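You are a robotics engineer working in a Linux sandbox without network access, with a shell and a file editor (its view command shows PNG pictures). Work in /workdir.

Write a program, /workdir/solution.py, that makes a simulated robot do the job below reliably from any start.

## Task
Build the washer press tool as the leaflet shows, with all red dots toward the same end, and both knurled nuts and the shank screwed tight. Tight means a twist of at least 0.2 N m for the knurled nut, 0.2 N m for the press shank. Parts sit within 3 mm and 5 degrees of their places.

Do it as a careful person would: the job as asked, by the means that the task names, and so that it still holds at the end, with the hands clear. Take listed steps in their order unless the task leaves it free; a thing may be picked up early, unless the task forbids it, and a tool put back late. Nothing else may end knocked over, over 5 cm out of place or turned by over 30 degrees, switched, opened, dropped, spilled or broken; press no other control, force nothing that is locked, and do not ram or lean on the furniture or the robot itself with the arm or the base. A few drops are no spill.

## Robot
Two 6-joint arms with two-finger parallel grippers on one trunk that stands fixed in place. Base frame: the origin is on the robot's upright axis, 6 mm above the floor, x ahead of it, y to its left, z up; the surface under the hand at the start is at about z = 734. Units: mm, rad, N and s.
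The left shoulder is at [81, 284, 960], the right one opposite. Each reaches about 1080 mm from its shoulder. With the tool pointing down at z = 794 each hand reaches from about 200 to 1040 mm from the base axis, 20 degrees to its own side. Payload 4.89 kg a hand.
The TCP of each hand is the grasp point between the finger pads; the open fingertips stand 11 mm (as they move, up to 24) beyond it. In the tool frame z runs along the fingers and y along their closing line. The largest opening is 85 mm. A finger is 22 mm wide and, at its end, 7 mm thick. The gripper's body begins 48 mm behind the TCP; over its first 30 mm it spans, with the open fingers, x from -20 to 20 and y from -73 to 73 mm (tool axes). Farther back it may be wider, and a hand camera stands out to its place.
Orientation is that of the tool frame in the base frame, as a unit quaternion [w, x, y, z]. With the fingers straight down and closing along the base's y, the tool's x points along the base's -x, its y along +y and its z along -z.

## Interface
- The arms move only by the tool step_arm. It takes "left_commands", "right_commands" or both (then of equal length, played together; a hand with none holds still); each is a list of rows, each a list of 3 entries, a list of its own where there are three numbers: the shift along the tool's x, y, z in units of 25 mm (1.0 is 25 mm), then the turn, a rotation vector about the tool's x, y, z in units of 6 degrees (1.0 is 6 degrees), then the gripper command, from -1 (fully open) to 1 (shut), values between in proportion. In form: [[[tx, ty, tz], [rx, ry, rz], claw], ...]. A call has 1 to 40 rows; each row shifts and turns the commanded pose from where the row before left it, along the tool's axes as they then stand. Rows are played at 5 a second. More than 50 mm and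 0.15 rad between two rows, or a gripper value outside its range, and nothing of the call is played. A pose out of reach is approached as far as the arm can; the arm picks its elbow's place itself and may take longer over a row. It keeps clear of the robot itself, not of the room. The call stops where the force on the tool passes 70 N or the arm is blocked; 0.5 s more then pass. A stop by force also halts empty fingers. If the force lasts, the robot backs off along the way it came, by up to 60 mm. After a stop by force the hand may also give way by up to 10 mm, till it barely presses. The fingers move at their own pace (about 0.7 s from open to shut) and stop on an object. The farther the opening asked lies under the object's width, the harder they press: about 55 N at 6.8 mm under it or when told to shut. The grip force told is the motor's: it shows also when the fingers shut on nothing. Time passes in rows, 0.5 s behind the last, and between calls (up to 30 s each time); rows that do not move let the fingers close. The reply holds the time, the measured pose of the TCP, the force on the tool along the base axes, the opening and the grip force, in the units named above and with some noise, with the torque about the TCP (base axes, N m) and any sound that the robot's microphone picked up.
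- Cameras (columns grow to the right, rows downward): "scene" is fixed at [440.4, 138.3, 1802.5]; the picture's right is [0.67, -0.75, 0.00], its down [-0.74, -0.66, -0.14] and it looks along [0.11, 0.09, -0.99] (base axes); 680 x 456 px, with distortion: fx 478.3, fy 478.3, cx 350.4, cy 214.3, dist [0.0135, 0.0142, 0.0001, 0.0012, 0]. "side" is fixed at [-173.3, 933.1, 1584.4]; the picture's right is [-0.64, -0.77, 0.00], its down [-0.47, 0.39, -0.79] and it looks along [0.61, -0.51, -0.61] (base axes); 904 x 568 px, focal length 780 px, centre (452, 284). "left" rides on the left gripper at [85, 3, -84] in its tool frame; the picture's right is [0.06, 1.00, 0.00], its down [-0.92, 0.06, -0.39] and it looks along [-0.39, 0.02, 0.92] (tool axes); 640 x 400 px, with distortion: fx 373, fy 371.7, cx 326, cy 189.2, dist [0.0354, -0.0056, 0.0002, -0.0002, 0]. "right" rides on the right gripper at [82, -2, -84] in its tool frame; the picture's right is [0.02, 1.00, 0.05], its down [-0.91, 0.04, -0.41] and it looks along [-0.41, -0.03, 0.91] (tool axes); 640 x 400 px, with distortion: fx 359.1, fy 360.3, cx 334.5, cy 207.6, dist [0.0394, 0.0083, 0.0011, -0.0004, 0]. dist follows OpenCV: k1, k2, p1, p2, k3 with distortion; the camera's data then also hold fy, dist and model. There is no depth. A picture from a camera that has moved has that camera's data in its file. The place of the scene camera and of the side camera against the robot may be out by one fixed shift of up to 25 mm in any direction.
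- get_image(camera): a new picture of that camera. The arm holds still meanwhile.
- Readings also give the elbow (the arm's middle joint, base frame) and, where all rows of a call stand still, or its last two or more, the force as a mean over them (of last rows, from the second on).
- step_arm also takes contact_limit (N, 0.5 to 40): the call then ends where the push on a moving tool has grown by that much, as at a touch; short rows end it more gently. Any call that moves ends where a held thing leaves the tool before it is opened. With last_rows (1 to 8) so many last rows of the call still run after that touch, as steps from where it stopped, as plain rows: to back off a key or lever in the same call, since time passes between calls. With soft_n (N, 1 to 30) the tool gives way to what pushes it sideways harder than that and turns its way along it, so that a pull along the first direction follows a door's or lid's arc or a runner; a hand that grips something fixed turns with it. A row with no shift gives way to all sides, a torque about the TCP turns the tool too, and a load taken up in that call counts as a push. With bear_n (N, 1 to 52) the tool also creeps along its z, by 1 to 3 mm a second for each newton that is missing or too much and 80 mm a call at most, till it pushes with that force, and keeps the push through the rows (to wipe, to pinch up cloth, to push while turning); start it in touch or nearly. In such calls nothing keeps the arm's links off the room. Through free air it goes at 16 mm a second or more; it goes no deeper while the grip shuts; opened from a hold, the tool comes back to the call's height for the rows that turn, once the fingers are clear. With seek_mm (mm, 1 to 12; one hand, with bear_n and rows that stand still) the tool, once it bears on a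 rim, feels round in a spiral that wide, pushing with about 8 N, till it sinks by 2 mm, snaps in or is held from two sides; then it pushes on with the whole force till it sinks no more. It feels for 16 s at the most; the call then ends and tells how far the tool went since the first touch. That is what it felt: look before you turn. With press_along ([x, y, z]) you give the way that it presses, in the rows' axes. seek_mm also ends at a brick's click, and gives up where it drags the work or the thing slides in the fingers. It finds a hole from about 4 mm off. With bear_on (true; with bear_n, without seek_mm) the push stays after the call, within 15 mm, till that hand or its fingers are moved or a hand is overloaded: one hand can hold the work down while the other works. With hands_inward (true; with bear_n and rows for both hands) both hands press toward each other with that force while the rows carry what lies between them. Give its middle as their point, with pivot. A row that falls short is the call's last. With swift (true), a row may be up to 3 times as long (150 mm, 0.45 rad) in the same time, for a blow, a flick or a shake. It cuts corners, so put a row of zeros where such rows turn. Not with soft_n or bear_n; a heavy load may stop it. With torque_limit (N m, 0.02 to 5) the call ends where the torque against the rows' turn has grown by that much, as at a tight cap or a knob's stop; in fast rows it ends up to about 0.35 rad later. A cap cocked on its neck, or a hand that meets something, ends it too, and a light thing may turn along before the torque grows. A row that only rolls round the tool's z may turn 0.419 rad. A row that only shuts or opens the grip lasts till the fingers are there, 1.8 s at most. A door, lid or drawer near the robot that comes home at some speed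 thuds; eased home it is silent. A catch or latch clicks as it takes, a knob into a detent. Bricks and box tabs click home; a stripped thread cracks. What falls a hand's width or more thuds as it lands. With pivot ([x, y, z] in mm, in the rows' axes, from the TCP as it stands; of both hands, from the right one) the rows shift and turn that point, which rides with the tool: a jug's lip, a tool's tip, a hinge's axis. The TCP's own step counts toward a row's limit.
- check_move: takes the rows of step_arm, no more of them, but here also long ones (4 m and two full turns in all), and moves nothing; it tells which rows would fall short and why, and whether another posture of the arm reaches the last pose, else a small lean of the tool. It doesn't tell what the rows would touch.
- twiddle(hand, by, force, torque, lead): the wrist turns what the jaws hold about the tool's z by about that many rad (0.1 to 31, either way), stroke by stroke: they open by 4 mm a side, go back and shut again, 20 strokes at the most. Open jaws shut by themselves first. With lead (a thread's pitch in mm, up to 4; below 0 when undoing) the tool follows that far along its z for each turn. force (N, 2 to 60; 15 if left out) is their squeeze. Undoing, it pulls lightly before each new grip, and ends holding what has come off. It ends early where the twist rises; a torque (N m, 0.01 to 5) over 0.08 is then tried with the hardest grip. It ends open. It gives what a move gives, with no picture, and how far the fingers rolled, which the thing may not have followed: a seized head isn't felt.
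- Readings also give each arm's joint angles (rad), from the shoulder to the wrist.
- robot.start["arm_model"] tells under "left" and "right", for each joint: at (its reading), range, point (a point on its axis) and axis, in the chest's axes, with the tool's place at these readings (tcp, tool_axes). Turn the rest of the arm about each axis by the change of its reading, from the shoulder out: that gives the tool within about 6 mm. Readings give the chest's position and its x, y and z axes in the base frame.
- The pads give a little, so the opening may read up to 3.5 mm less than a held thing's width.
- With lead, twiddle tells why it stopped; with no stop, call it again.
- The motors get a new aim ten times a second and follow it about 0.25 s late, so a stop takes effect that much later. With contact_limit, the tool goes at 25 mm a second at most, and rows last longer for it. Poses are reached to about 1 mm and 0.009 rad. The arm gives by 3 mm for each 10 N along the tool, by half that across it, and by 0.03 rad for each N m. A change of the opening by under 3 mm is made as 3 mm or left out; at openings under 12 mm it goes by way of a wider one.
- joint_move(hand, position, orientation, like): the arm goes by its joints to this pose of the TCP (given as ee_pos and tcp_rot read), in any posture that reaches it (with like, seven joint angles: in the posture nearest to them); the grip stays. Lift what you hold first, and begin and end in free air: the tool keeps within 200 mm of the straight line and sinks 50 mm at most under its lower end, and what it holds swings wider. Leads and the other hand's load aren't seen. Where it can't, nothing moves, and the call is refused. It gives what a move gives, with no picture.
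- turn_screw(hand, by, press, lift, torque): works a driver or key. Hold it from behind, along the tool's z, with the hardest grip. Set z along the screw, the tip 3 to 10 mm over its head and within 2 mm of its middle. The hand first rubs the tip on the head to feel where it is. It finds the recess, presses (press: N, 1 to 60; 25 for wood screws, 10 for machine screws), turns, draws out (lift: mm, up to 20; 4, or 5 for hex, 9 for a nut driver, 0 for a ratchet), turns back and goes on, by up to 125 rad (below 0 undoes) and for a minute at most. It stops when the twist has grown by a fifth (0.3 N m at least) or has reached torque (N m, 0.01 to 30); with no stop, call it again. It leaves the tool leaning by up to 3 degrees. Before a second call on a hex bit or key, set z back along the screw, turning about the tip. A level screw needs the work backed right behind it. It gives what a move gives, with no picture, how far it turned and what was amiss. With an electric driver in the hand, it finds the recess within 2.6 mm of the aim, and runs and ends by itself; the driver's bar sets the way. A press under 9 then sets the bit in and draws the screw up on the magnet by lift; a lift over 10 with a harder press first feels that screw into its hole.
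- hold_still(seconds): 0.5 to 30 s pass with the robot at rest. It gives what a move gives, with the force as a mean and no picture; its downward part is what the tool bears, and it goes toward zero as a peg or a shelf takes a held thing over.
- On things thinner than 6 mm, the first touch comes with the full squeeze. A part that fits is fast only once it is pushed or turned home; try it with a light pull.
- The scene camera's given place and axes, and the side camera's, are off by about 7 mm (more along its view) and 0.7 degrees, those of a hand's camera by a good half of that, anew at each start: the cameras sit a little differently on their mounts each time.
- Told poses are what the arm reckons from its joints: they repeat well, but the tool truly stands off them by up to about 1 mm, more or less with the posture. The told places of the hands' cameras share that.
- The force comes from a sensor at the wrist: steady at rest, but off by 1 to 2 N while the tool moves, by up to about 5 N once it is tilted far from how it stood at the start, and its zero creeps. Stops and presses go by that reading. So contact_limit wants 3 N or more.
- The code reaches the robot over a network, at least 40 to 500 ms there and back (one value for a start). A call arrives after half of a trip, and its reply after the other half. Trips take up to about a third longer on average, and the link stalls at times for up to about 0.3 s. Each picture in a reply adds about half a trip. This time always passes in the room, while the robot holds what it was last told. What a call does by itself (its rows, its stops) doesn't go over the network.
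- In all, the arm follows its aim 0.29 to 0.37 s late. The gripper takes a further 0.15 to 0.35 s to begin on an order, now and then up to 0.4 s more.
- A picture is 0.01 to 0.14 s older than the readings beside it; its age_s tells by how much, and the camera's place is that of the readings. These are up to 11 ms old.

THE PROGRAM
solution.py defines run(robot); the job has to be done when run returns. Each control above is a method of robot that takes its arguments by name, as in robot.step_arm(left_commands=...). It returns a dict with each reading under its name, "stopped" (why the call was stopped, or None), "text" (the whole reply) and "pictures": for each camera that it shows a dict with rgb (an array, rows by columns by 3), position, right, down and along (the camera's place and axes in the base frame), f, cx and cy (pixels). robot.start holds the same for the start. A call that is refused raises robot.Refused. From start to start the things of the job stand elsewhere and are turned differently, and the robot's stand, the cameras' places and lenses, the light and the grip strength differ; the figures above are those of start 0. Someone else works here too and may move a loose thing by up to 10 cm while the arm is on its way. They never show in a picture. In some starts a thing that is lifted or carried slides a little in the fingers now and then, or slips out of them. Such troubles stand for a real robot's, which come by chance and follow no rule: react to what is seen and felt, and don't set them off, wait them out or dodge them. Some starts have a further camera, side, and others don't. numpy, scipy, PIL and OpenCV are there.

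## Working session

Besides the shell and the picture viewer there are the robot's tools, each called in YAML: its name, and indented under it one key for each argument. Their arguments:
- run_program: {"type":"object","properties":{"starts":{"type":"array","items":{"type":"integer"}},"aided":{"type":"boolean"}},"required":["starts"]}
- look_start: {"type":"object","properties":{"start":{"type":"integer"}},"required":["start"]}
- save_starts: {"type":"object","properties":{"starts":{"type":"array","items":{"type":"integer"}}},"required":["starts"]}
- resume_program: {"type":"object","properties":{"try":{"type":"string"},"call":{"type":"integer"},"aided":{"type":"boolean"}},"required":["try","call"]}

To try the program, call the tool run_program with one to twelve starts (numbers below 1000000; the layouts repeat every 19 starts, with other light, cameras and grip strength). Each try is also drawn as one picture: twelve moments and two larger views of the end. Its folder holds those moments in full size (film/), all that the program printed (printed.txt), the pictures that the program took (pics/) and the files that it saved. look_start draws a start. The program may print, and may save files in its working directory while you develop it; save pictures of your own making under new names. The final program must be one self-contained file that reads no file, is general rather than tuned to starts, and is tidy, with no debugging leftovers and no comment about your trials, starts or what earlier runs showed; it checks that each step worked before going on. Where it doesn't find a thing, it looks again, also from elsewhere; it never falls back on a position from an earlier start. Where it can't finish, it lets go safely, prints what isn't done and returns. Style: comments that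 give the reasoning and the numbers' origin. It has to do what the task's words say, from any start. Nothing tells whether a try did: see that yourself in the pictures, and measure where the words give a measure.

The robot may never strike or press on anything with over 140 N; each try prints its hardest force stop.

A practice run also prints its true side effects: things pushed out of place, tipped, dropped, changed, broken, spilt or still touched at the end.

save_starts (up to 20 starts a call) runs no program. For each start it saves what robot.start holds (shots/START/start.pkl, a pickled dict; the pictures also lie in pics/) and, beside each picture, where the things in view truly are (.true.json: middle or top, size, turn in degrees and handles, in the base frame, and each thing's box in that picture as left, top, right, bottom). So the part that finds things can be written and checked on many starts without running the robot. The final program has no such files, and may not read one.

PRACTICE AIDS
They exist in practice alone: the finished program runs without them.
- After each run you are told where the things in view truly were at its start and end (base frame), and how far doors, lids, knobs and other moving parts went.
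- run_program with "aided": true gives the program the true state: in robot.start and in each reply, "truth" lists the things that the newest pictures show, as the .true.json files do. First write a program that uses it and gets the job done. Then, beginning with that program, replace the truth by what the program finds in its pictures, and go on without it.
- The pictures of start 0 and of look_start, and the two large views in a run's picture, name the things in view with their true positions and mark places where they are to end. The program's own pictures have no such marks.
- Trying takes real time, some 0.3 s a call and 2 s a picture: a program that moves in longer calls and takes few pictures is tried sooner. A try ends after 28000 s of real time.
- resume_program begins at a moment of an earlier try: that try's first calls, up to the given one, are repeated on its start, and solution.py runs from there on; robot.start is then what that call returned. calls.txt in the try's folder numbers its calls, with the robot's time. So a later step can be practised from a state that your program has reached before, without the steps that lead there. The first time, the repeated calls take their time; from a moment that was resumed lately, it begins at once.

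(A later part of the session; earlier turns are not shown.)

```bash
cd /workdir && wc -l src/* dev/*.py && cat src/10_math.py src/20_parts.py
```

```text
   182 src/10_math.py
    48 src/20_parts.py
   247 src/30_view.py
   103 src/35_bench.py
   216 src/40_find.py
   161 src/50_arm.py
   119 src/60_plan.py
   257 src/70_job.py
    23 dev/base0.py
    65 dev/collect.py
     8 dev/ed.py
  1333 dev/lib.py
    11 dev/mont.py
    26 dev/servo.py
    23 dev/t1.py
    37 dev/t2.py
    13 dev/t3.py
    15 dev/t4.py
     7 dev/t5.py
     9 dev/t6.py
    17 dev/t7.py
    17 dev/t8.py
   101 dev/util.py
    38 dev/wrap.py
     4 dev/x.py
  3080 total
from collections import namedtuple
from functools import cached_property, lru_cache, partial
from itertools import product

import cv2
import numpy as np
from numpy.linalg import inv, norm
from scipy.spatial.transform import Rotation

# ---------------------------------------------------------------------------
# Geometry. Poses are 4 x 4 matrices in the base frame; units are mm, rad and N.
# ---------------------------------------------------------------------------

X, Y, Z = np.eye(3)
DOWN = np.diag([-1.0, 1.0, -1.0])  # the tool's axes with the fingers straight down


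def rot(vector):
    return cv2.Rodrigues(np.array(vector, float))[0]


def rotvec(matrix):
    return Rotation.from_matrix(matrix[:3, :3]).as_rotvec()


def unit(v):
    return v / np.maximum(norm(v, axis=-1, keepdims=True), 1e-9)


def wrap(angle):
    return (angle + np.pi) % (2 * np.pi) - np.pi


def pose(place=(0, 0, 0), axes=np.eye(3)):
    T = np.eye(4)
    T[:3, :3], T[:3, 3] = axes, place
    return T


def apply(T, points):
    return np.asarray(points) @ T[:3, :3].T + T[:3, 3]


def local(T, points):
    return (points - T[:3, 3]) @ T[:3, :3]


def shifted(T, by):
    return pose(T[:3, 3] + by, T[:3, :3])


def turned(T, vector, about):
    R = rot(vector)
    return pose(about - R @ about, R) @ T


def swing(a, b):
    """The shortest turn that takes direction a to direction b, as a rotation vector."""
    axis = np.cross(a, b)
    return unit(axis) * np.arctan2(norm(axis), a @ b)


def heading(v):
    return np.arctan2(v[1], v[0])


class Shape:
    """A rigid body made of boxes and of rods along its z, with circles drawn on its faces.

    boxes: (x, y, bottom, top, length, width); rods: (x, y, bottom, top, diameter);
    circles (rims of holes): (x, y, z, diameter); dot: the red dot, given as a circle.
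    """

    def __init__(self, boxes=(), rods=(), circles=(), dot=None):
        self.boxes = np.array(boxes, float).reshape(-1, 6)
        self.rods = np.array(rods, float).reshape(-1, 5)
        self.circles = np.array(circles, float).reshape(-1, 4)
        self.dot = None if dot is None else np.array(dot, float)
        b = np.vstack([self.boxes, self.rods[:, [0, 1, 2, 3, 4, 4]]])
        self.mids = np.c_[b[:, :2], (b[:, 2] + b[:, 3]) / 2]
        self.halves = np.c_[b[:, 4:], b[:, 3] - b[:, 2]] / 2
        low, high = (self.mids - self.halves).min(0), (self.mids + self.halves).max(0)
        self.middle, self.size = (low + high) / 2, high - low
        self.radius = norm(self.size) / 2
        self.spacing = np.clip(self.radius / 14, 1.5, 6)
        self.round = len(self.boxes) == 0

    def scaled(self, k):
        return Shape(self.boxes * k, self.rods * k, self.circles * k,
                     None if self.dot is None else self.dot * k)

    @cached_property
    def edges(self):
        """Points on all edges and their directions, at a spacing that suits the body's size."""
        points, ways = [], []
        for mid, half in zip(self.mids, self.halves[:len(self.boxes)]):
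            for k, a, b in product(range(3), (-1, 1), (-1, 1)):
                n = max(1, int(2 * half[k] / self.spacing))
                line = np.c_[(np.arange(n) + 0.5) * 2 / n - 1, np.full(n, a), np.full(n, b)]
                points.append(mid + np.roll(line, k, axis=1) * half)
                ways.append(np.tile(np.eye(3)[k], (n, 1)))
        ends = self.rods - (0, 0, 0, 0, 0.7)  # a chamfered end shows at the middle of its chamfer
        circles = [*self.circles, *ends[:, [0, 1, 2, 4]], *ends[:, [0, 1, 3, 4]]]
        for x, y, z, d in circles + ([] if self.dot is None else [self.dot]):
            a = np.linspace(0, 2 * np.pi, 4 * int(np.clip(d / 2.5, 4, 8)), endpoint=False)
            points.append([x, y, z] + d / 2 * np.c_[np.cos(a), np.sin(a), 0 * a])
            ways.append(np.c_[-np.sin(a), np.cos(a), 0 * a])
        return np.vstack(points), np.vstack(ways)

    def contour(self, eye):
        """The edges and the rods' flanks that are in sight from the eye."""
        points, ways = map(lambda a: [a], self.edges)
        for x, y, bottom, top, d in self.rods:
            to_eye = eye[:2] - (x, y)
            spread = np.arccos(min(1, d / 2 / max(norm(to_eye), 1e-6)))
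            n = int(np.clip((top - bottom) / 2.5, 2, 20))
            z = bottom + (np.arange(n) + 0.5) * (top - bottom) / n
            for a in heading(to_eye) + np.array([-spread, spread]):
                points.append([x + d / 2 * np.cos(a), y + d / 2 * np.sin(a), 0] + np.outer(z, Z))
                ways.append(np.tile(Z, (n, 1)))
        points, ways = np.vstack(points), np.vstack(ways)
        seen = ~self.hides(eye, points, -0.4)
        return points[seen], ways[seen]

    def hides(self, eye, points, grow):
        """Which points the body, grown by some mm, hides from the eye."""
        return self.entry(eye, points, grow) < 1

    def entry(self, eye, points, grow):
        """At what share of the way from the eye to each point the ray enters the body, if at all."""
        way = points - eye + 1e-9
        start = (eye - self.mids)[:, None]
        half = np.maximum(self.halves + grow, 0.01)[:, None]
        a, b = (-half - start) / way, (half - start) / way
        enter, leave = np.minimum(a, b).max(2), np.maximum(a, b).min(2)
        n = len(self.boxes)
        if len(self.rods):
            square = (way[:, :2] ** 2).sum(1)
            nearest = -(start[n:, :, :2] * way[:, :2]).sum(2) / square
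            chord = nearest ** 2 - ((start[n:, :, :2] ** 2).sum(2) - half[n:, :, 0] ** 2) / square
            chord = np.sqrt(np.maximum(chord, 0))
            enter[n:], leave[n:] = np.maximum(enter[n:], nearest - chord), np.minimum(leave[n:], nearest + chord)
        return np.where((enter < leave) & (enter > 0), enter, np.inf).min(0)

    def distance(self, points):
        """Signed distance of points from the body; holes count as filled."""
        best = np.full(points.shape[:-1], np.inf)
        for k, (mid, half) in enumerate(zip(self.mids, self.halves)):
            x, y, z = (np.abs(points[..., i] - mid[i]) for i in range(3))
            if k < len(self.boxes):
                out = (x - half[0], y - half[1], z - half[2])
            else:
                out = (np.sqrt(x * x + y * y) - half[0], z - half[2])
            outside = np.sqrt(sum(np.maximum(o, 0) ** 2 for o in out))
            best = np.minimum(best, outside + np.minimum(np.maximum.reduce(out), 0))
        return best


class Thing:
    """A shape at a pose."""

    def __init__(self, kind, shape, T):
        self.kind, self.shape, self.T = kind, shape, T

    @property
    def centre(self):
        return apply(self.T, self.shape.middle)

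    @property
    def axis(self):
        return self.T[:3, 2]

    def at(self, T):
        return Thing(self.kind, self.shape, T)

    def contour(self, eye):
        points, ways = self.shape.contour(local(self.T, eye))
        return apply(self.T, points), ways @ self.T[:3, :3].T

    def distance(self, points):
        return self.shape.distance(local(self.T, points))

# ---------------------------------------------------------------------------
# The kit, in its nominal sizes as measured in close-up pictures. All of it scales
# by one factor, which the bolster gives. A part's origin is the middle of its
# underside as it is built in, and its x points to the end with the red dot.
# ---------------------------------------------------------------------------

def plate(length, width, height, holes, dot=None, studs=()):
    return Shape([(0, 0, 0, height, length, width)], [(x, y, height, top, d) for x, y, top, d in studs],
                 [(x, y, height, d) for x, y, d in holes], dot and (*dot[:2], height, dot[2]))


def spindle(*sections, bore=None, blind=False):
    """A round part from (length, diameter) sections, the lowest first."""
    tops = np.cumsum([length for length, _ in sections])
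    mouths = [] if bore is None else [0] if blind else [0, tops[-1]]
    return Shape([], [(0, 0, top - length, top, d) for top, (length, d) in zip(tops, sections)],
                 [(0, 0, z, bore) for z in mouths])


STUDS, DOWELS, PILLARS = [(33, -20), (-33, 20)], [(33, 20), (-33, -20)], [(64, 0), (-64, 0)]
CORNERS = [(x, y, 8.5) for x, y in STUDS + DOWELS]
KIT = {  # kind: (how many, shape)
    "bolster": (1, plate(190, 110, 22, [(*p, 8.2) for p in DOWELS] + [(*p, 16.3) for p in PILLARS],
                         (82, -42, 10), [(*p, 60, 8) for p in STUDS])),
    "die plate": (1, plate(88, 54, 14, CORNERS + [(18, 0, 24.4), (-18, 0, 14.4)], (38, 0, 6))),
    "stripper plate": (1, plate(88, 54, 10, CORNERS + [(18, 0, 16.6), (-18, 0, 8.6)], (38, 0, 6))),
    "punch plate": (1, plate(164, 50, 18, [(*p, 16.3) for p in PILLARS] + [(18, 0, 16.2), (-18, 0, 8.2)],
                             (46, -16, 6), [(0, 0, 42, 10)])),
    "backing plate": (1, plate(72, 40, 16, [(0, 0, 10.8)], (28, 0, 6))),
    "strip guide": (2, plate(88, 14, 8, [(33, 0, 8.8), (-33, 0, 8.8)])),
    "dowel": (2, spindle((46, 8))),
    "pillar": (2, spindle((110, 16))),
    "small ring": (1, spindle((14, 14), bore=8.4)),
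    "large ring": (1, spindle((14, 24), bore=16.5)),
    "spring": (2, spindle((60, 30), bore=17)),
    "small punch": (1, spindle((55, 8), (7, 13))),
    "large punch": (1, spindle((55, 16), (7, 21))),
    "nut": (2, spindle((3.5, 19), (10, 22), bore=8.8)),
    "shank": (1, spindle((22, 25), (6, 20), (16, 25), bore=10.4, blind=True)),
    # Wooden sockets on the board of pins: not parts, but in the fingers' way and much like parts.
    "dowel socket": (2, spindle((14, 20), bore=9.2)),
    "pillar socket": (2, spindle((24.5, 28), bore=17.3)),
    "small socket": (1, spindle((21.6, 20), bore=9.2)),
    "large socket": (1, spindle((21.6, 28), bore=17.3)),
}
BOARD, RAIL = 12, 8  # thickness of the two boards, and of the rails that the thin plates lie on
```

```bash
cd /workdir && cat src/50_arm.py src/60_plan.py
```

```text
# ---------------------------------------------------------------------------
# The arms
# ---------------------------------------------------------------------------

class Mishap(Exception):
    """A step did not go as planned."""


def tip_reach(width):
    """How far the fingertips stand beyond the TCP: they swing on a 57.5 mm link, 11 mm open to 24 shut."""
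    return np.sqrt(57.5 ** 2 - (width / 2 - 5.5) ** 2) - 33


@lru_cache(None)
def hand_shape(width):
    """The palm, and each finger's pad, carrier and two links at this opening, in the tool frame."""
    tip, y = tip_reach(width), width / 2
    boxes = [(0, 0, -145, -64, 75, 84)]
    for s in (-1, 1):
        boxes += [(0, s * (y + 3.8), tip - 38, tip, 22, 7.6),
                  (0, s * (y + 11), tip - 38, tip - 17, 16, 8),
                  (0, s * (y + 17), tip - 58, tip - 36, 28, 29),
                  (0, s * (y + 8), -80, tip - 39, 39, 14)]
    return Shape(boxes)


@lru_cache(None)
def hand_points(width, opening):
    """Points all over the room that the hand and its camera take up between two openings."""
    extras = Shape([(0, 0, -100, -48, 44, 146), (0, 0, -60, tip_reach(opening) - 54, 30, 96 + 0.6 * opening),
                    (72, 0, -125, -62, 70, 56), (-55, 0, -125, -78, 44, 56)])
    points = []
    for shape in (hand_shape(width), hand_shape(opening), extras):
        for mid, half in zip(shape.mids, shape.halves):
            counts = np.ceil(2 * half / (2.5 if half[1] < 3.9 else 7)).astype(int) + 1
            grid = np.array(list(product(*(np.linspace(-1, 1, n) for n in counts))))
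            points.append(mid + half * grid[np.abs(grid).max(1) == 1])
    return np.unique(np.vstack(points), axis=0)


def tool_axes(yaw, lean=(0, 0, 0)):
    return rot(lean) @ rot(yaw * Z) @ DOWN


class Arm:
    """One arm with its gripper and camera. T is the measured pose and aim the commanded one."""

    def __init__(self, robot, side):
        self.robot, self.side, self.sign = robot, side, 1 if side == "left" else -1
        chest = pose(robot.start["chest position"], np.transpose(robot.start["chest axes"]))
        self.base = apply(chest, robot.start["arm_model"][side]["point"][0])
        self.camera = Camera()
        self.read(robot.start)
        self.aim, self.opening = self.T, 85
        self.load = None  # the thing in the fingers, posed in the tool frame

    def read(self, reply):
        w, x, y, z = reply[self.side + "_tcp_rot"]
        self.T = pose(reply[self.side + "_ee_pos"], Rotation.from_quat([x, y, z, w]).as_matrix())
        self.force, self.torque = (np.array(reply[f"{self.side}_ft_{k}"]) for k in ("force", "torque"))
        self.width = reply[self.side + "_grip_width"]

    def wrist(self, T):
        """The arm's heading, the middles of its three wrist joints and its last joint's angle at a tool pose.

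        The arm model gives 242 mm from the TCP to the wrist, then offsets of 100 and 127 mm;
        the wrist works in a plane 134 mm beside the base axis.
        """
        last = T[:3, 3] - 242 * T[:3, 2]
        out = last - self.base
        angle = heading(out) + self.sign * np.arcsin(min(1, 134.2 / norm(out[:2])))
        aside = np.array([-np.sin(angle), np.cos(angle), 0])
        ahead = unit(np.cross(T[:3, 2], aside))
        joints = np.array([last, last - 100 * ahead, last - 100 * ahead + 127 * self.sign * aside])
        return angle, joints, np.arctan2(ahead @ T[:3, 1], -ahead @ T[:3, 0])

    def strain(self, T):
        """Zero for an easy pose, 1 at the limits: 806 of the arm's 817 mm, 2.9 of the last joint's 3.05 rad."""
        _, joints, roll = self.wrist(T)
        stretch = norm(joints[2] - self.base)
        return max(0, (stretch - 770) / 36, (330 - stretch) / 80, (abs(roll) - 2.3) / 0.6)

    def within_reach(self, T):
        while norm(self.wrist(T)[1][2] - self.base) > 804:
            T = shifted(T, 3 * unit((self.base - T[:3, 3]) * (1, 1, 0)))
        return T

    def line(self, start, end, step=40):
        """The rows' poses on a straight way. The hand rolls the way round that its last joint allows."""
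        ends = []
        for T in (start, end):
            lean, angle = swing(-Z, T[:3, 2]), self.wrist(T)[0]
            ends.append(np.r_[T[:3, 3], lean, angle + wrap(heading(rot(-lean) @ -T[:3, 0]) - angle)])
        way = ends[1] - ends[0]
        turn = norm(way[3:6]) + abs(way[6])
        count = int(np.ceil(max(1e-6, norm(way[:3]) / step, turn / 0.14)))
        return [pose(c[:3], tool_axes(c[6], c[3:6])) for c in np.linspace(*ends, count + 1)[1:]]

    def play(self, poses, rest=2, **options):
        """Pass through the poses and rest some rows. Returns why the call stopped, if it did."""
        poses = list(poses) + [poses[-1] if poses else self.aim] * rest
        for first in range(0, len(poses), 40):
            rows = []
            for T in poses[first:first + 40]:
                step, self.aim = inv(self.aim) @ T, T
                rows.append([(step[:3, 3] / 25).tolist(), (rotvec(step) / np.radians(6)).tolist(),
                             float(1 - 2 * self.opening / 85)])
            reply = self.robot.step_arm(**{self.side + "_commands": rows}, **options)
            self.read(reply)
            if reply["stopped"]:
                break
        if reply["stopped"] or "bear_n" in options:
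            self.aim = self.T
        elif not options:
            # In free air the tool stands within about half a mm and 0.005 rad of its aim.
            turn = np.clip(rotvec(self.aim @ inv(self.T)), -0.005, 0.005)
            self.aim = pose(self.T[:3, 3] + np.clip(self.aim[:3, 3] - self.T[:3, 3], -0.6, 0.6), rot(turn) @ self.T[:3, :3])
        return reply["stopped"]

    def move(self, *goals, step=40):
        stopped = self.play([T for a, b in zip((self.aim, *goals), goals) for T in self.line(a, b, step)])
        if not stopped and norm(self.T[:3, 3] - goals[-1][:3, 3]) > 3:
            stopped = self.play(self.line(self.aim, goals[-1], step))
        if stopped or norm(self.T[:3, 3] - goals[-1][:3, 3]) > 5:
            raise Mishap(f"the {self.side} hand did not arrive: {stopped}")

    def settle(self, goal):
        """Move to a pose as exactly as the arm can."""
        for _ in range(3):
            self.move(goal, step=20)
            if norm(self.T[:2, 3] - goal[:2, 3]) < 0.5 and norm(rotvec(self.T @ inv(goal))) < 0.007:
                break

    def feel(self, goal, step, limit):
        """Move toward a pose until the push has grown by the limit. Returns whether it did."""
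        return bool(self.play(self.line(self.aim, goal, step), contact_limit=limit))

    def relax(self, free):
        """Give way until the force is back at its free reading. The arm yields 0.15 to 0.3 mm for each N."""
        for _ in range(4):
            push = self.force - free
            if norm(push) < 3:
                break
            self.play([shifted(self.aim, push * (0.15, 0.15, 0.3))])

    def grip(self, opening):
        self.opening = float(np.clip(opening, 0, 85))
        self.play([], rest=4)

    @property
    def hand(self):
        return Thing("hand", hand_shape(round(self.width)), self.T)

    @property
    def held(self):
        return self.load.at(self.T @ self.load.T)

    def look(self):
        return View(self.robot.get_image(camera=self.side)["pictures"][self.side], self.camera, [self.hand])


# ---------------------------------------------------------------------------
# Choosing grasps
# ---------------------------------------------------------------------------

class Terrain:
    """The height of everything over the bench, mm by mm. What is above it can come and go straight up."""

    MARGINS = (1, 2, 4, 8)

    def __init__(self, things, level):
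        self.low, self.level = np.array([100, -1000]), level
        height = np.full((1200, 2000), level, np.float32)
        for thing in things:
            outline = apply(thing.T, thing.shape.edges[0])
            grid = level_grid(np.floor(outline.min(0)) - 5, outline.max(0) + 5, 1, level).reshape(-1, 3)
            share = thing.shape.entry(local(thing.T, grid.mean(0) + 1e6 * Z), local(thing.T, grid), 0)
            np.maximum.at(height, self.cells(grid), level + 1e6 * (1 - share))
        self.height = height
        self.widened = [cv2.dilate(height, cv2.getStructuringElement(cv2.MORPH_ELLIPSE, (2 * m + 1,) * 2))
                        for m in self.MARGINS]

    def cells(self, points):
        return tuple(np.clip(np.round(points[..., :2] - self.low).astype(int), 0, (1199, 1999)).T)

    def tightness(self, arm, T, points):
        """A cost for the least sideways room around the hand; infinite where it or the wrist would touch."""
        joints = arm.wrist(T)[1]
        points = np.vstack([apply(T, points), (joints[:, None] + WRIST).reshape(-1, 3)])
        cells = self.cells(points)
        for height, cost in zip(self.widened[::-1], (0, 0.3, 1.2, 3)):
            if (points[:, 2] - height[cells]).min() > 1:
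                return cost
        return np.inf


# The underside of a wrist joint's housing, with 15 mm to spare.
WRIST = 75 * np.array([rot(a * Z) @ rot(b * Y) @ -Z for a in np.arange(0, 6.2, 0.2) for b in np.arange(0.1, 1.6, 0.2)])

# Where the pads take a round part: the middle of that stretch above its underside, and half its length.
# Pins are taken high, so that the fingers stay above the studs; rings must enter their holes halfway.
HANDLES = {"dowel": (36, 10), "pillar": (97, 13), "small ring": (11, 3), "large ring": (11, 3), "spring": (49, 11),
           "small punch": (58.5, 6), "large punch": (58.5, 6), "nut": (8.5, 5.5), "shank": (30, 14)}

Grasp = namedtuple("Grasp", "cost width tools")  # tools: poses that differ only by the part's own symmetry
Plan = namedtuple("Plan", "cost arm tool width goal")


def pinch(point, closing, up, width, lean, below, aside):
    """The tool pose whose pads cover a point, leaning about the closing line, with their lowest corner below it."""
    ahead = np.cross(closing, -up)
    axes = rot(lean * closing) @ np.c_[ahead, closing, -up]
    side, slope = (1 if axes[:, 0] @ up <= 0 else -1), max(np.tan(abs(lean)), 1e-6)
    middle = (min(below / slope, 22 / np.cos(lean) - below * slope) - below * slope) / 2
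    corner = point - below * up + (side * middle + aside) * ahead
    return pose(corner - axes @ (11 * side, 0, tip_reach(width)), axes)


def grasps(thing, scale):
    """All grasps worth trying, the plainest first."""
    shape, (x, y, z) = thing.shape, thing.T[:3, :3].T
    around = [rot(a * z) @ x for a in np.radians(np.arange(0, 360, 10))]
    handles = []  # cost, point, width, depths, closing lines, up
    if not shape.round:
        height, length, width = shape.boxes[0, 3:]
        for cost, across, line in ((0, width, y), (4, length, x)):
            handles += [(cost, height / 2 * Z, across, [min(height / 2 - 1.7, 6)], [s * line], z) for s in (1, -1) if across < 77]
        handles += [(5, (a, b, top - 10), d, [8], around, z) for a, b, _, top, d in shape.rods]
    else:
        height, below = scale * np.array(HANDLES[thing.kind])
        if z[2] > 0.99:
            handles.append((0, height * Z, shape.size[0], [below, 0.6 * below], around, z))
        else:
            lines = [around] if z[2] < -0.99 else [[s * unit(np.cross(z, Z))] for s in (1, -1)]
            middle = shape.size[2] / 2
            width = shape.rods[0, 4] if "punch" in thing.kind else shape.size[0]
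            deepest = min(10, width / 2 - 1.2)
            handles += [(0, middle * Z, width, [deepest, 0.6 * deepest], line, unit(Z - line[0] * line[0][2])) for line in lines]
    found = []
    for cost, point, width, depths, lines, up in handles:
        for lean, (n, below), aside in product(np.radians(np.arange(-60, 61, 7.5)), enumerate(depths), (0, 3, -3, 6, -6)):
            if aside == 0 or below / max(np.tan(abs(lean)), 1e-6) > 16:
                tools = partial(map, partial(pinch, apply(thing.T, point), up=up, width=width, lean=lean, below=below, aside=aside), lines)
                found.append(Grasp(cost + 3 * abs(lean) + 4 * lean ** 2 + 1.5 * n + (aside / 4) ** 2, width, tools))
    return sorted(found, key=lambda grasp: grasp.cost)


def opening_for(width):
    """3 mm of play on each side; under 12 mm the jaws would first open wider by themselves."""
    return max(width + 6, 13)


def plan_transfer(thing, goals, rise, arms, terrain, scale, square=False):
    """The cheapest way to take the thing to one of the goal poses, coming down on it from this rise.

    With square, the tool's z must run along the part's own axis, as for screwing it on.
    """
    def cost_of(arm, tool, points, lift):
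        strain = max(arm.strain(tool), arm.strain(shifted(tool, lift * Z)))
        if strain > 1 or tool[2, 2] > -0.48:
            return np.inf
        return strain + 0.15 * abs(arm.wrist(tool)[2]) + 8 * (1 + tool[2, 2]) + terrain.tightness(arm, tool, points)

    best = Plan(np.inf, None, None, None, None)
    for grasp, arm in product(grasps(thing, scale), arms):
        if grasp.cost >= best.cost:
            break
        tools, points = list(grasp.tools()), hand_points(round(grasp.width), round(opening_for(grasp.width) + 1))
        hold = inv(tools[0]) @ thing.T
        if square and (norm(hold[:2, 3]) > 0.1 or hold[2, 2] > -0.999):
            continue
        if thing.distance(apply(tools[0], points[points[:, 2] < -47])).min() < 2:
            continue
        taking, tool = min(((cost_of(arm, T, points, 45), T) for T in tools), key=lambda c: c[0])
        if grasp.cost + taking < best.cost:
            leaving, goal = min(((cost_of(arm, G @ inv(thing.T) @ tool, points, rise), G) for G in goals), key=lambda c: c[0])
            best = min(best, Plan(grasp.cost + taking + leaving, arm, tool, grasp.width, goal), key=lambda p: p.cost)
    return best if best.arm else None
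```

```bash
cd /workdir && cat src/70_job.py dev/wrap.py dev/x.py dev/build.sh
```

```text
# ---------------------------------------------------------------------------
# The job
# ---------------------------------------------------------------------------

# The leaflet's steps 2 to 13: each part's place on the bolster, the height of its underside
# where it first meets what it goes into or over, and how far short of home the fingers must let go.
Seat = namedtuple("Seat", "kind x y z entry short")
SEATS = [*(Seat("dowel", *p, 10, 22, 0) for p in DOWELS),
         Seat("die plate", 0, 0, 22, 60, 0),
         Seat("large ring", 18, 0, 22, 36, 7.5), Seat("small ring", -18, 0, 22, 36, 7.5),
         *(Seat("strip guide", 0, y, 36, 60, 0) for y in (20, -20)),
         Seat("stripper plate", 0, 0, 44, 60, 0),
         *(Seat("nut", *p, 54, 60, 0) for p in STUDS),
         *(Seat("pillar", *p, 2, 22, 0) for p in PILLARS),
         *(Seat("spring", *p, 22, 112, 0) for p in PILLARS),
         Seat("punch plate", 0, 0, 82, 112, 0),
         Seat("large punch", 18, 0, 45, 100, 4.5), Seat("small punch", -18, 0, 45, 100, 4.5),
         Seat("backing plate", 0, 0, 100, 124, 0),
         Seat("shank", 0, 0, 116, 124, 0)]
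ROUGH_LEVEL = 740  # the bench's stated height; only a first guess, which the cameras then correct


class Job:
    def __init__(self, robot):
        self.robot = robot
        self.arms = [Arm(robot, side) for side in ("left", "right")]
        self.world = None
        self.built = {}  # seat: the thing that sits there

    # ----- Getting to know the bench

    def survey(self):
        for arm in self.arms:
            arm.move(self.parking(arm))
        scene = View(self.robot.get_image(camera="scene")["pictures"]["scene"], Camera())
        scene.camera.learn_mat([scene])
        rough = find_bolster([scene], (250, -800), (1200, 800), ROUGH_LEVEL)
        found = [self.calibrate(arm, rough.centre) for arm in self.arms]
        bolster = found[-1]
        seen = fit(bolster.at(pose(rough.T[:3, 3], bolster.T[:3, :3])), [scene], (), (6, 5, 4, 3, 2, 2),
                   np.array([30, 30, 30, 1e-3, 1e-3, 0.02]))
        scene.camera.mount = inv(scene.told) @ bolster.T @ inv(seen.T) @ scene.told
        world = self.world = World(find_bench(scene, bolster.T[:3, 3]), bolster)
        world.things.append(find_leaflet(scene, world.bench, bolster.T[:3, 3]))
        views = self.sweep()
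        eyes, scale = np.array([view.eye for view in views]), world.scale
        for arm, b in zip(self.arms, found):
            c = Thing("b", b.shape, b.T); m = arm.camera.mount
            calibrate(c, arm.calib + [v for v in views if v.camera is arm.camera], (3, 2, 2, 1.5))
            note("recal", b.T[:3, 3], b.shape.size[0] / 1.9, c.T[:3, 3], c.shape.size[0] / 1.9, (arm.camera.mount - m)[:3, 3]); arm.camera.mount = m; arm.calib = None
        low, high = eyes.min(0) - 100, eyes.max(0) + (250, 100, 0)
        world.things += find_boards(views, world.bench, low, high, BOARD * scale)
        world.find(list(KIT), views, low, high)

    def calibrate(self, arm, spot):
        self.park_others(arm)
        views, facing = [], rot(arm.wrist(pose(spot, DOWN))[0] * Z)
        for height, yaw, *lean in ((250, 0, 0, 0), (150, 1.2, 0, 0), (140, 2.4, 0, 0), (170, 1.2, 0.4, -0.2),
                                   (170, 0, 0, -0.45), (170, -1.2, -0.4, -0.2), (140, -2.4, 0, 0), (250, -1.2, 0, 0),
                                   (130, 0, 0, 0)):
            axes = facing @ tool_axes(yaw, (*lean, 0))
            arm.move(arm.within_reach(pose(spot + axes[:, 2] * height / axes[2, 2], axes)))
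            views.append(arm.look())
        arm.camera.learn_mat(views)
        bolster = find_bolster(views, spot - 200, spot + 200, ROUGH_LEVEL)
        calibrate(bolster, views, (20, 16, 12, 8, 6, 4, 3, 3, 2, 2, 1.5))
        arm.calib = views
        return bolster

    def sweep(self):
        bench, views = self.world.bench, []
        front = local(bench.T, self.world.bolster.T[:3, 3]) * Y - bench.shape.size[0] / 2 * X
        for arm in self.arms[::-1]:
            for n, aside in enumerate((70, 210, 350, 490)):
                for depth in (40, 175, 310)[::1 - 2 * (n % 2)]:
                    spot = apply(bench.T, front + (depth, arm.sign * aside, 0))
                    views.append(self.look_at(arm, spot, heading(bench.T[:3, 0]), 205))
        return views

    # ----- Moving about

    def parking(self, arm):
        return pose((330, 620 * arm.sign, 1050), tool_axes(0.6 * arm.sign))

    def park_others(self, arm):
        for other in self.arms:
            if other is not arm and norm((other.T - self.parking(other))[:3, 3]) > 20:
                self.carry(other, self.parking(other))

    def travel(self, arm, goal):
        self.park_others(arm)
        self.carry(arm, goal)

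    def carry(self, arm, goal):
        """Up, across above the tallest thing, and down."""
        things = [t for t in self.world.things if t.kind != "leaflet"] if self.world else []
        top = max((apply(t.T, t.shape.edges[0])[:, 2].max() for t in things), default=0)
        points = hand_points(10, 16)[::20]
        if arm.load:
            points = np.vstack([points, apply(arm.load.T, arm.load.shape.edges[0])])
        hang = -min((points @ T[2, :3]).min() for T in [arm.aim] + arm.line(arm.aim, goal))
        ends = [arm.within_reach(shifted(T, max(0, top + 20 + hang - T[2, 3]) * Z)) for T in (arm.aim, goal)]
        arm.move(*ends, goal)

    def look_at(self, arm, spot, yaw, height):
        """A picture of a spot, with the TCP this high over the bench and the tool leaning if reach demands it."""
        outward = np.cross(unit((spot - arm.base) * (1, 1, 0)), Z)
        points = hand_points(85, 85)[::10]
        for lean in np.arange(0, 0.9, 0.05):
            axes = tool_axes(yaw, lean * outward)
            T = pose(spot + axes[:, 2] * (self.world.level + height - spot[2]) / axes[2, 2], axes)
            if arm.strain(T) < 0.9 and all(t.distance(apply(T, points)).min() > 15 for t in self.world.of_kind("leaflet")):
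                break
        self.travel(arm, T)
        return arm.look()

    def two_looks(self, arm, thing, tool):
        """Two close pictures a quarter turn apart, the second with the hand turned as in this tool pose."""
        facing, _, roll = arm.wrist(tool)
        roll = np.clip(wrap(heading(-tool[:3, 0]) - facing), -2.5, 2.5)
        near = [t for t in self.world.things if t.kind != "leaflet" and t.distance(thing.centre) < 130]
        height = max(apply(t.T, t.shape.edges[0])[:, 2].max() for t in near + [thing]) - self.world.level + 45
        return [self.look_at(arm, thing.centre, facing + r, height) for r in (roll - np.copysign(1.3, roll), roll)]

    def terrain(self, *without):
        return Terrain([t for t in self.world.things if t not in without], self.world.level)

    # ----- Taking and putting

    def goal(self, seat):
        return self.world.bolster.T @ pose(self.world.scale * np.array([seat.x, seat.y, seat.z]))

    def plan_seat(self, thing, seat):
        k, shape = self.world.scale, thing.shape
        spins = np.radians(np.arange(0, 360, 10 if shape.round else 180 if shape.dot is None else 360))
        goals = [self.goal(seat) @ pose(k * seat.short * Z, rot(a * Z)) for a in spins]
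        return plan_transfer(thing, goals, k * (seat.entry - seat.z - seat.short) + 10, self.arms, self.terrain(thing),
                             k, seat.kind in ("nut", "shank"))

    def pick(self, thing, plan):
        arm, world = plan.arm, self.world
        arm.opening = 60
        views = self.two_looks(arm, thing, plan.tool)
        seen = fit(thing, views, world.things, (6, 4, 3, 2, 1.5), LOOSE if thing.axis[2] < 0.999 else UPRIGHT)
        note("pick", thing.kind, arm.side, plan.cost, seen.T[:3, 3] - thing.T[:3, 3], rotvec(seen.T @ inv(thing.T)),
             match(seen, views, [t for t in world.things if t is not thing]))
        tool = seen.T @ inv(thing.T) @ plan.tool
        thing.T = seen.T
        arm.grip(opening_for(plan.width))
        self.travel(arm, shifted(tool, 35 * Z))
        arm.settle(shifted(tool, 30 * Z))
        if arm.feel(tool, 5, 6):
            raise Mishap("touched")
        arm.grip(plan.width - 8)
        arm.load = thing.at(inv(arm.T) @ thing.T)
        world.things.remove(thing)
        note("gripped", arm.width - plan.width, arm.force, arm.load.T[:3, 3])
        arm.move(shifted(arm.aim, 45 * Z), step=10)
        self.check_load(arm, arm.look())

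    def check_load(self, arm, view):
        held = arm.held
        seen = fit(held, [view], (), (6, 4, 3, 2, 1.5), np.array([2, 2, 0.05, 0.01, 0.02, 0.01]), arm.T @ pose(15 * Z))
        loose = fit(held, [view], (), (6, 4, 3, 2, 1.5), np.array([5, 2, 5, 0.01, 0.1, 0.01]), arm.T @ pose(15 * Z))
        for t in (seen, loose):
            note("load", (t.T - held.T)[:3, 3] @ arm.T[:3, :3], np.degrees(rotvec(t.T @ inv(held.T)) @ arm.T[:3, :3]), match(t, [view]))
        arm.load = seen.at(inv(arm.T) @ seen.T)

    def track_bolster(self, views, loads=()):
        bolster = self.world.bolster
        others = [t for t in self.world.things if t is not bolster] + list(loads)
        seen = fit(bolster, views, others, (6, 4, 3, 2, 1.5), UPRIGHT)
        change = seen.T @ inv(bolster.T)
        note("bolster", (seen.T - bolster.T)[:3, 3], np.degrees(rotvec(change)[2]), match(seen, views, others))
        for thing in [bolster, *self.built.values()]:
            thing.T = change @ thing.T

    def hover(self, arm, seat, spin, gap):
        k = self.world.scale
        return self.goal(seat) @ pose((k * (seat.entry - seat.z) + gap) * Z, spin) @ inv(arm.load.T)

    def insert(self, plan, seat):
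        arm, k = plan.arm, self.world.scale
        spin = self.world.bolster.T[:3, :3].T @ plan.goal[:3, :3]
        self.travel(arm, self.hover(arm, seat, spin, 10))
        view = arm.look()
        self.check_load(arm, view)
        self.track_bolster([view], [arm.held])
        arm.settle(self.hover(arm, seat, spin, 4))

        def state(tag):
            E = inv(self.goal(seat) @ pose(axes=spin)) @ arm.held.T
            note(tag, E[:3, 3], np.degrees(rotvec(E)), arm.force - free, arm.torque)
            return E[2, 3]

        free = arm.force
        state("above")
        entry = k * (seat.entry - seat.z)
        if arm.feel(self.hover(arm, seat, spin, -5), 1, 5) and state("touch") > entry - 2:
            arm.play([], 5, bear_n=10, seek_mm=3)
            state("sought")
            arm.relax(free)
        if seat.kind not in ("nut", "shank"):
            left = state("entered") - k * seat.short
            arm.play(arm.line(arm.aim, shifted(arm.aim, -max(left - 3, 0) * Z), 3)
                     + arm.line(shifted(arm.aim, -max(left - 3, 0) * Z), shifted(arm.aim, -(left + 6) * Z), 1.5), contact_limit=13)
        state("end")
        arm.relax(free)
        state("relaxed")
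        if seat.kind in ("nut", "shank"):
            for _ in range(3):
                reply = self.robot.twiddle(hand=arm.side, by=31, torque=0.35, lead=1.25 if seat.kind == "nut" else 1.5)
                arm.read(reply)
                arm.aim = arm.T
                state("twiddled")
                if reply["stopped"]:
                    break
        thing = arm.held
        arm.load = None
        arm.grip(opening_for(plan.width))
        arm.move(shifted(arm.aim, 35 * Z), step=10)
        thing.T = self.goal(seat) @ pose(axes=spin)
        self.world.things.append(thing)
        self.built[seat] = thing
        if seat.kind in ("dowel", "pillar") or seat.short:
            self.press(arm, thing)
        arm.opening = 60
        views = self.two_looks(arm, thing, arm.T)
        self.track_bolster(views)
        others = [t for t in self.world.things if t is not thing]
        for lift in {0, seat.short}:
            seen = fit(thing.at(shifted(thing.T, (lift + 0.3) * Z)), views, others, (6, 4, 3, 2, 1.5), LOOSE)
            E = inv(thing.T) @ seen.T
            note("SEATED", seat.kind, E[:3, 3], np.degrees(rotvec(E)), match(seen, views, others))

    def press(self, arm, thing):
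        top = apply(thing.T, thing.shape.size[2] * Z)
        tool = pose(top - arm.T[:3, 2] * tip_reach(0), arm.T[:3, :3])
        arm.move(shifted(tool, 20 * Z))
        arm.grip(0)
        free = arm.force
        arm.feel(shifted(tool, -5 * Z), 2, 4)
        note("press touch", (arm.T - tool)[:3, 3], arm.force - free)
        for f in (15, 30, 50):
            arm.play([], 6, bear_n=f)
            note("press", (arm.T - tool)[:3, 3], arm.force - free)
        arm.move(shifted(tool, 30 * Z))

    def mount(self, seat):
        things = [t for t in self.world.of_kind(seat.kind) if t not in self.built.values()]
        plans = [(self.plan_seat(t, seat), t) for t in things]
        plan, thing = min((p for p in plans if p[0]), key=lambda p: p[0].cost)
        self.pick(thing, plan)
        self.insert(plan, seat)


UPRIGHT = np.array([20, 20, 5, 1e-4, 1e-4, 0.3])


# ---- development wrapper (never part of the final program)
import sys as _sys, types as _types, pickle as _pickle, time as _time, traceback as _tb, os as _os
np.set_printoptions(precision=2, suppress=True, linewidth=250)
_log = open('log.txt', 'w', buffering=1); _S = dict(n=0, t=0, job=None, views=[])
def note(*a): print('%d %.0f' % (_S['n'], _S['t']), *[round(float(x), 2) if isinstance(x, (float, np.floating)) else x for x in a], file=_log)
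class Proxy:
    def __init__(s, r): s.r = r; s.start = r.start; s.Refused = r.Refused
    def __reduce__(s): return (int, ())
    def __getattr__(s, name):
        def call(**k):
            _S['n'] += 1
            r = getattr(s.r, name)(**k); _S['t'] = r.get('time', _S['t'])
            if name != 'get_image' and (r.get('stopped') or name != 'step_arm' or 'bear_n' in k):
                note('  #', name, {a: b for a, b in k.items() if 'commands' not in a}, '|', ' '.join(l for l in r['text'].split('\n') if not l.startswith(('left_', 'right_', 'chest', 'time', 'left joints', 'right joints'))).replace('the force on the tool changed by as much as was asked; the commanded pose now lies on the row\'s line, as far along as the tool got', 'CONTACT')[:420])
            return r
        return call
def _register():
    m = _types.ModuleType('lib'); m.__dict__.update({k: v for k, v in globals().items() if k != '__name__'}); _sys.modules['lib'] = m
    for c in (Shape, Thing, Camera, View, World, Arm, Job, Seat, Plan): c.__module__ = 'lib'
_look = Arm.look
def _look2(s):
    v = _look(s); w = _S['job'].world
    _S['views'].append((_S['n'], s.side, s.T, s.width, s.load and (s.load.kind, s.held.T), [(t.kind, t.T) for t in w.things if t.kind in KIT] if w else [])); return v
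Arm.look = _look2
def save(job, tag):
    _pickle.dump((job, _S['n']), open(f'state_{tag}.pkl', 'wb')); note('saved', tag, 'cpu', _time.process_time())
def run(robot):
    _register(); robot = Proxy(robot)
    if RESUME:
        job, _S['n'] = _pickle.load(open(RESUME, 'rb')); job.robot = robot
        for a in job.arms: a.robot = robot
    else: job = Job(robot)
    _S['job'] = job
    try: script(job)
    except Exception: note(_tb.format_exc()); print(_tb.format_exc()[-400:])
    save(job, 'end'); _pickle.dump(_S['views'], open('views.pkl', 'wb'))
RESUME=None
def script(job):
    job.survey(); note('missing',job.world.missing(KIT)); save(job,'s')
    for n,seat in enumerate(SEATS[:12]): job.mount(seat); save(job,n)
#!/bin/bash
# concatenates src/ into dev/lib.py (and solution.py with "sol"; extra files are appended)
cd /workdir; cat src/*.py > dev/lib.py
if [ "$1" = sol ]; then shift; cat dev/lib.py "$@" > solution.py; fi
```

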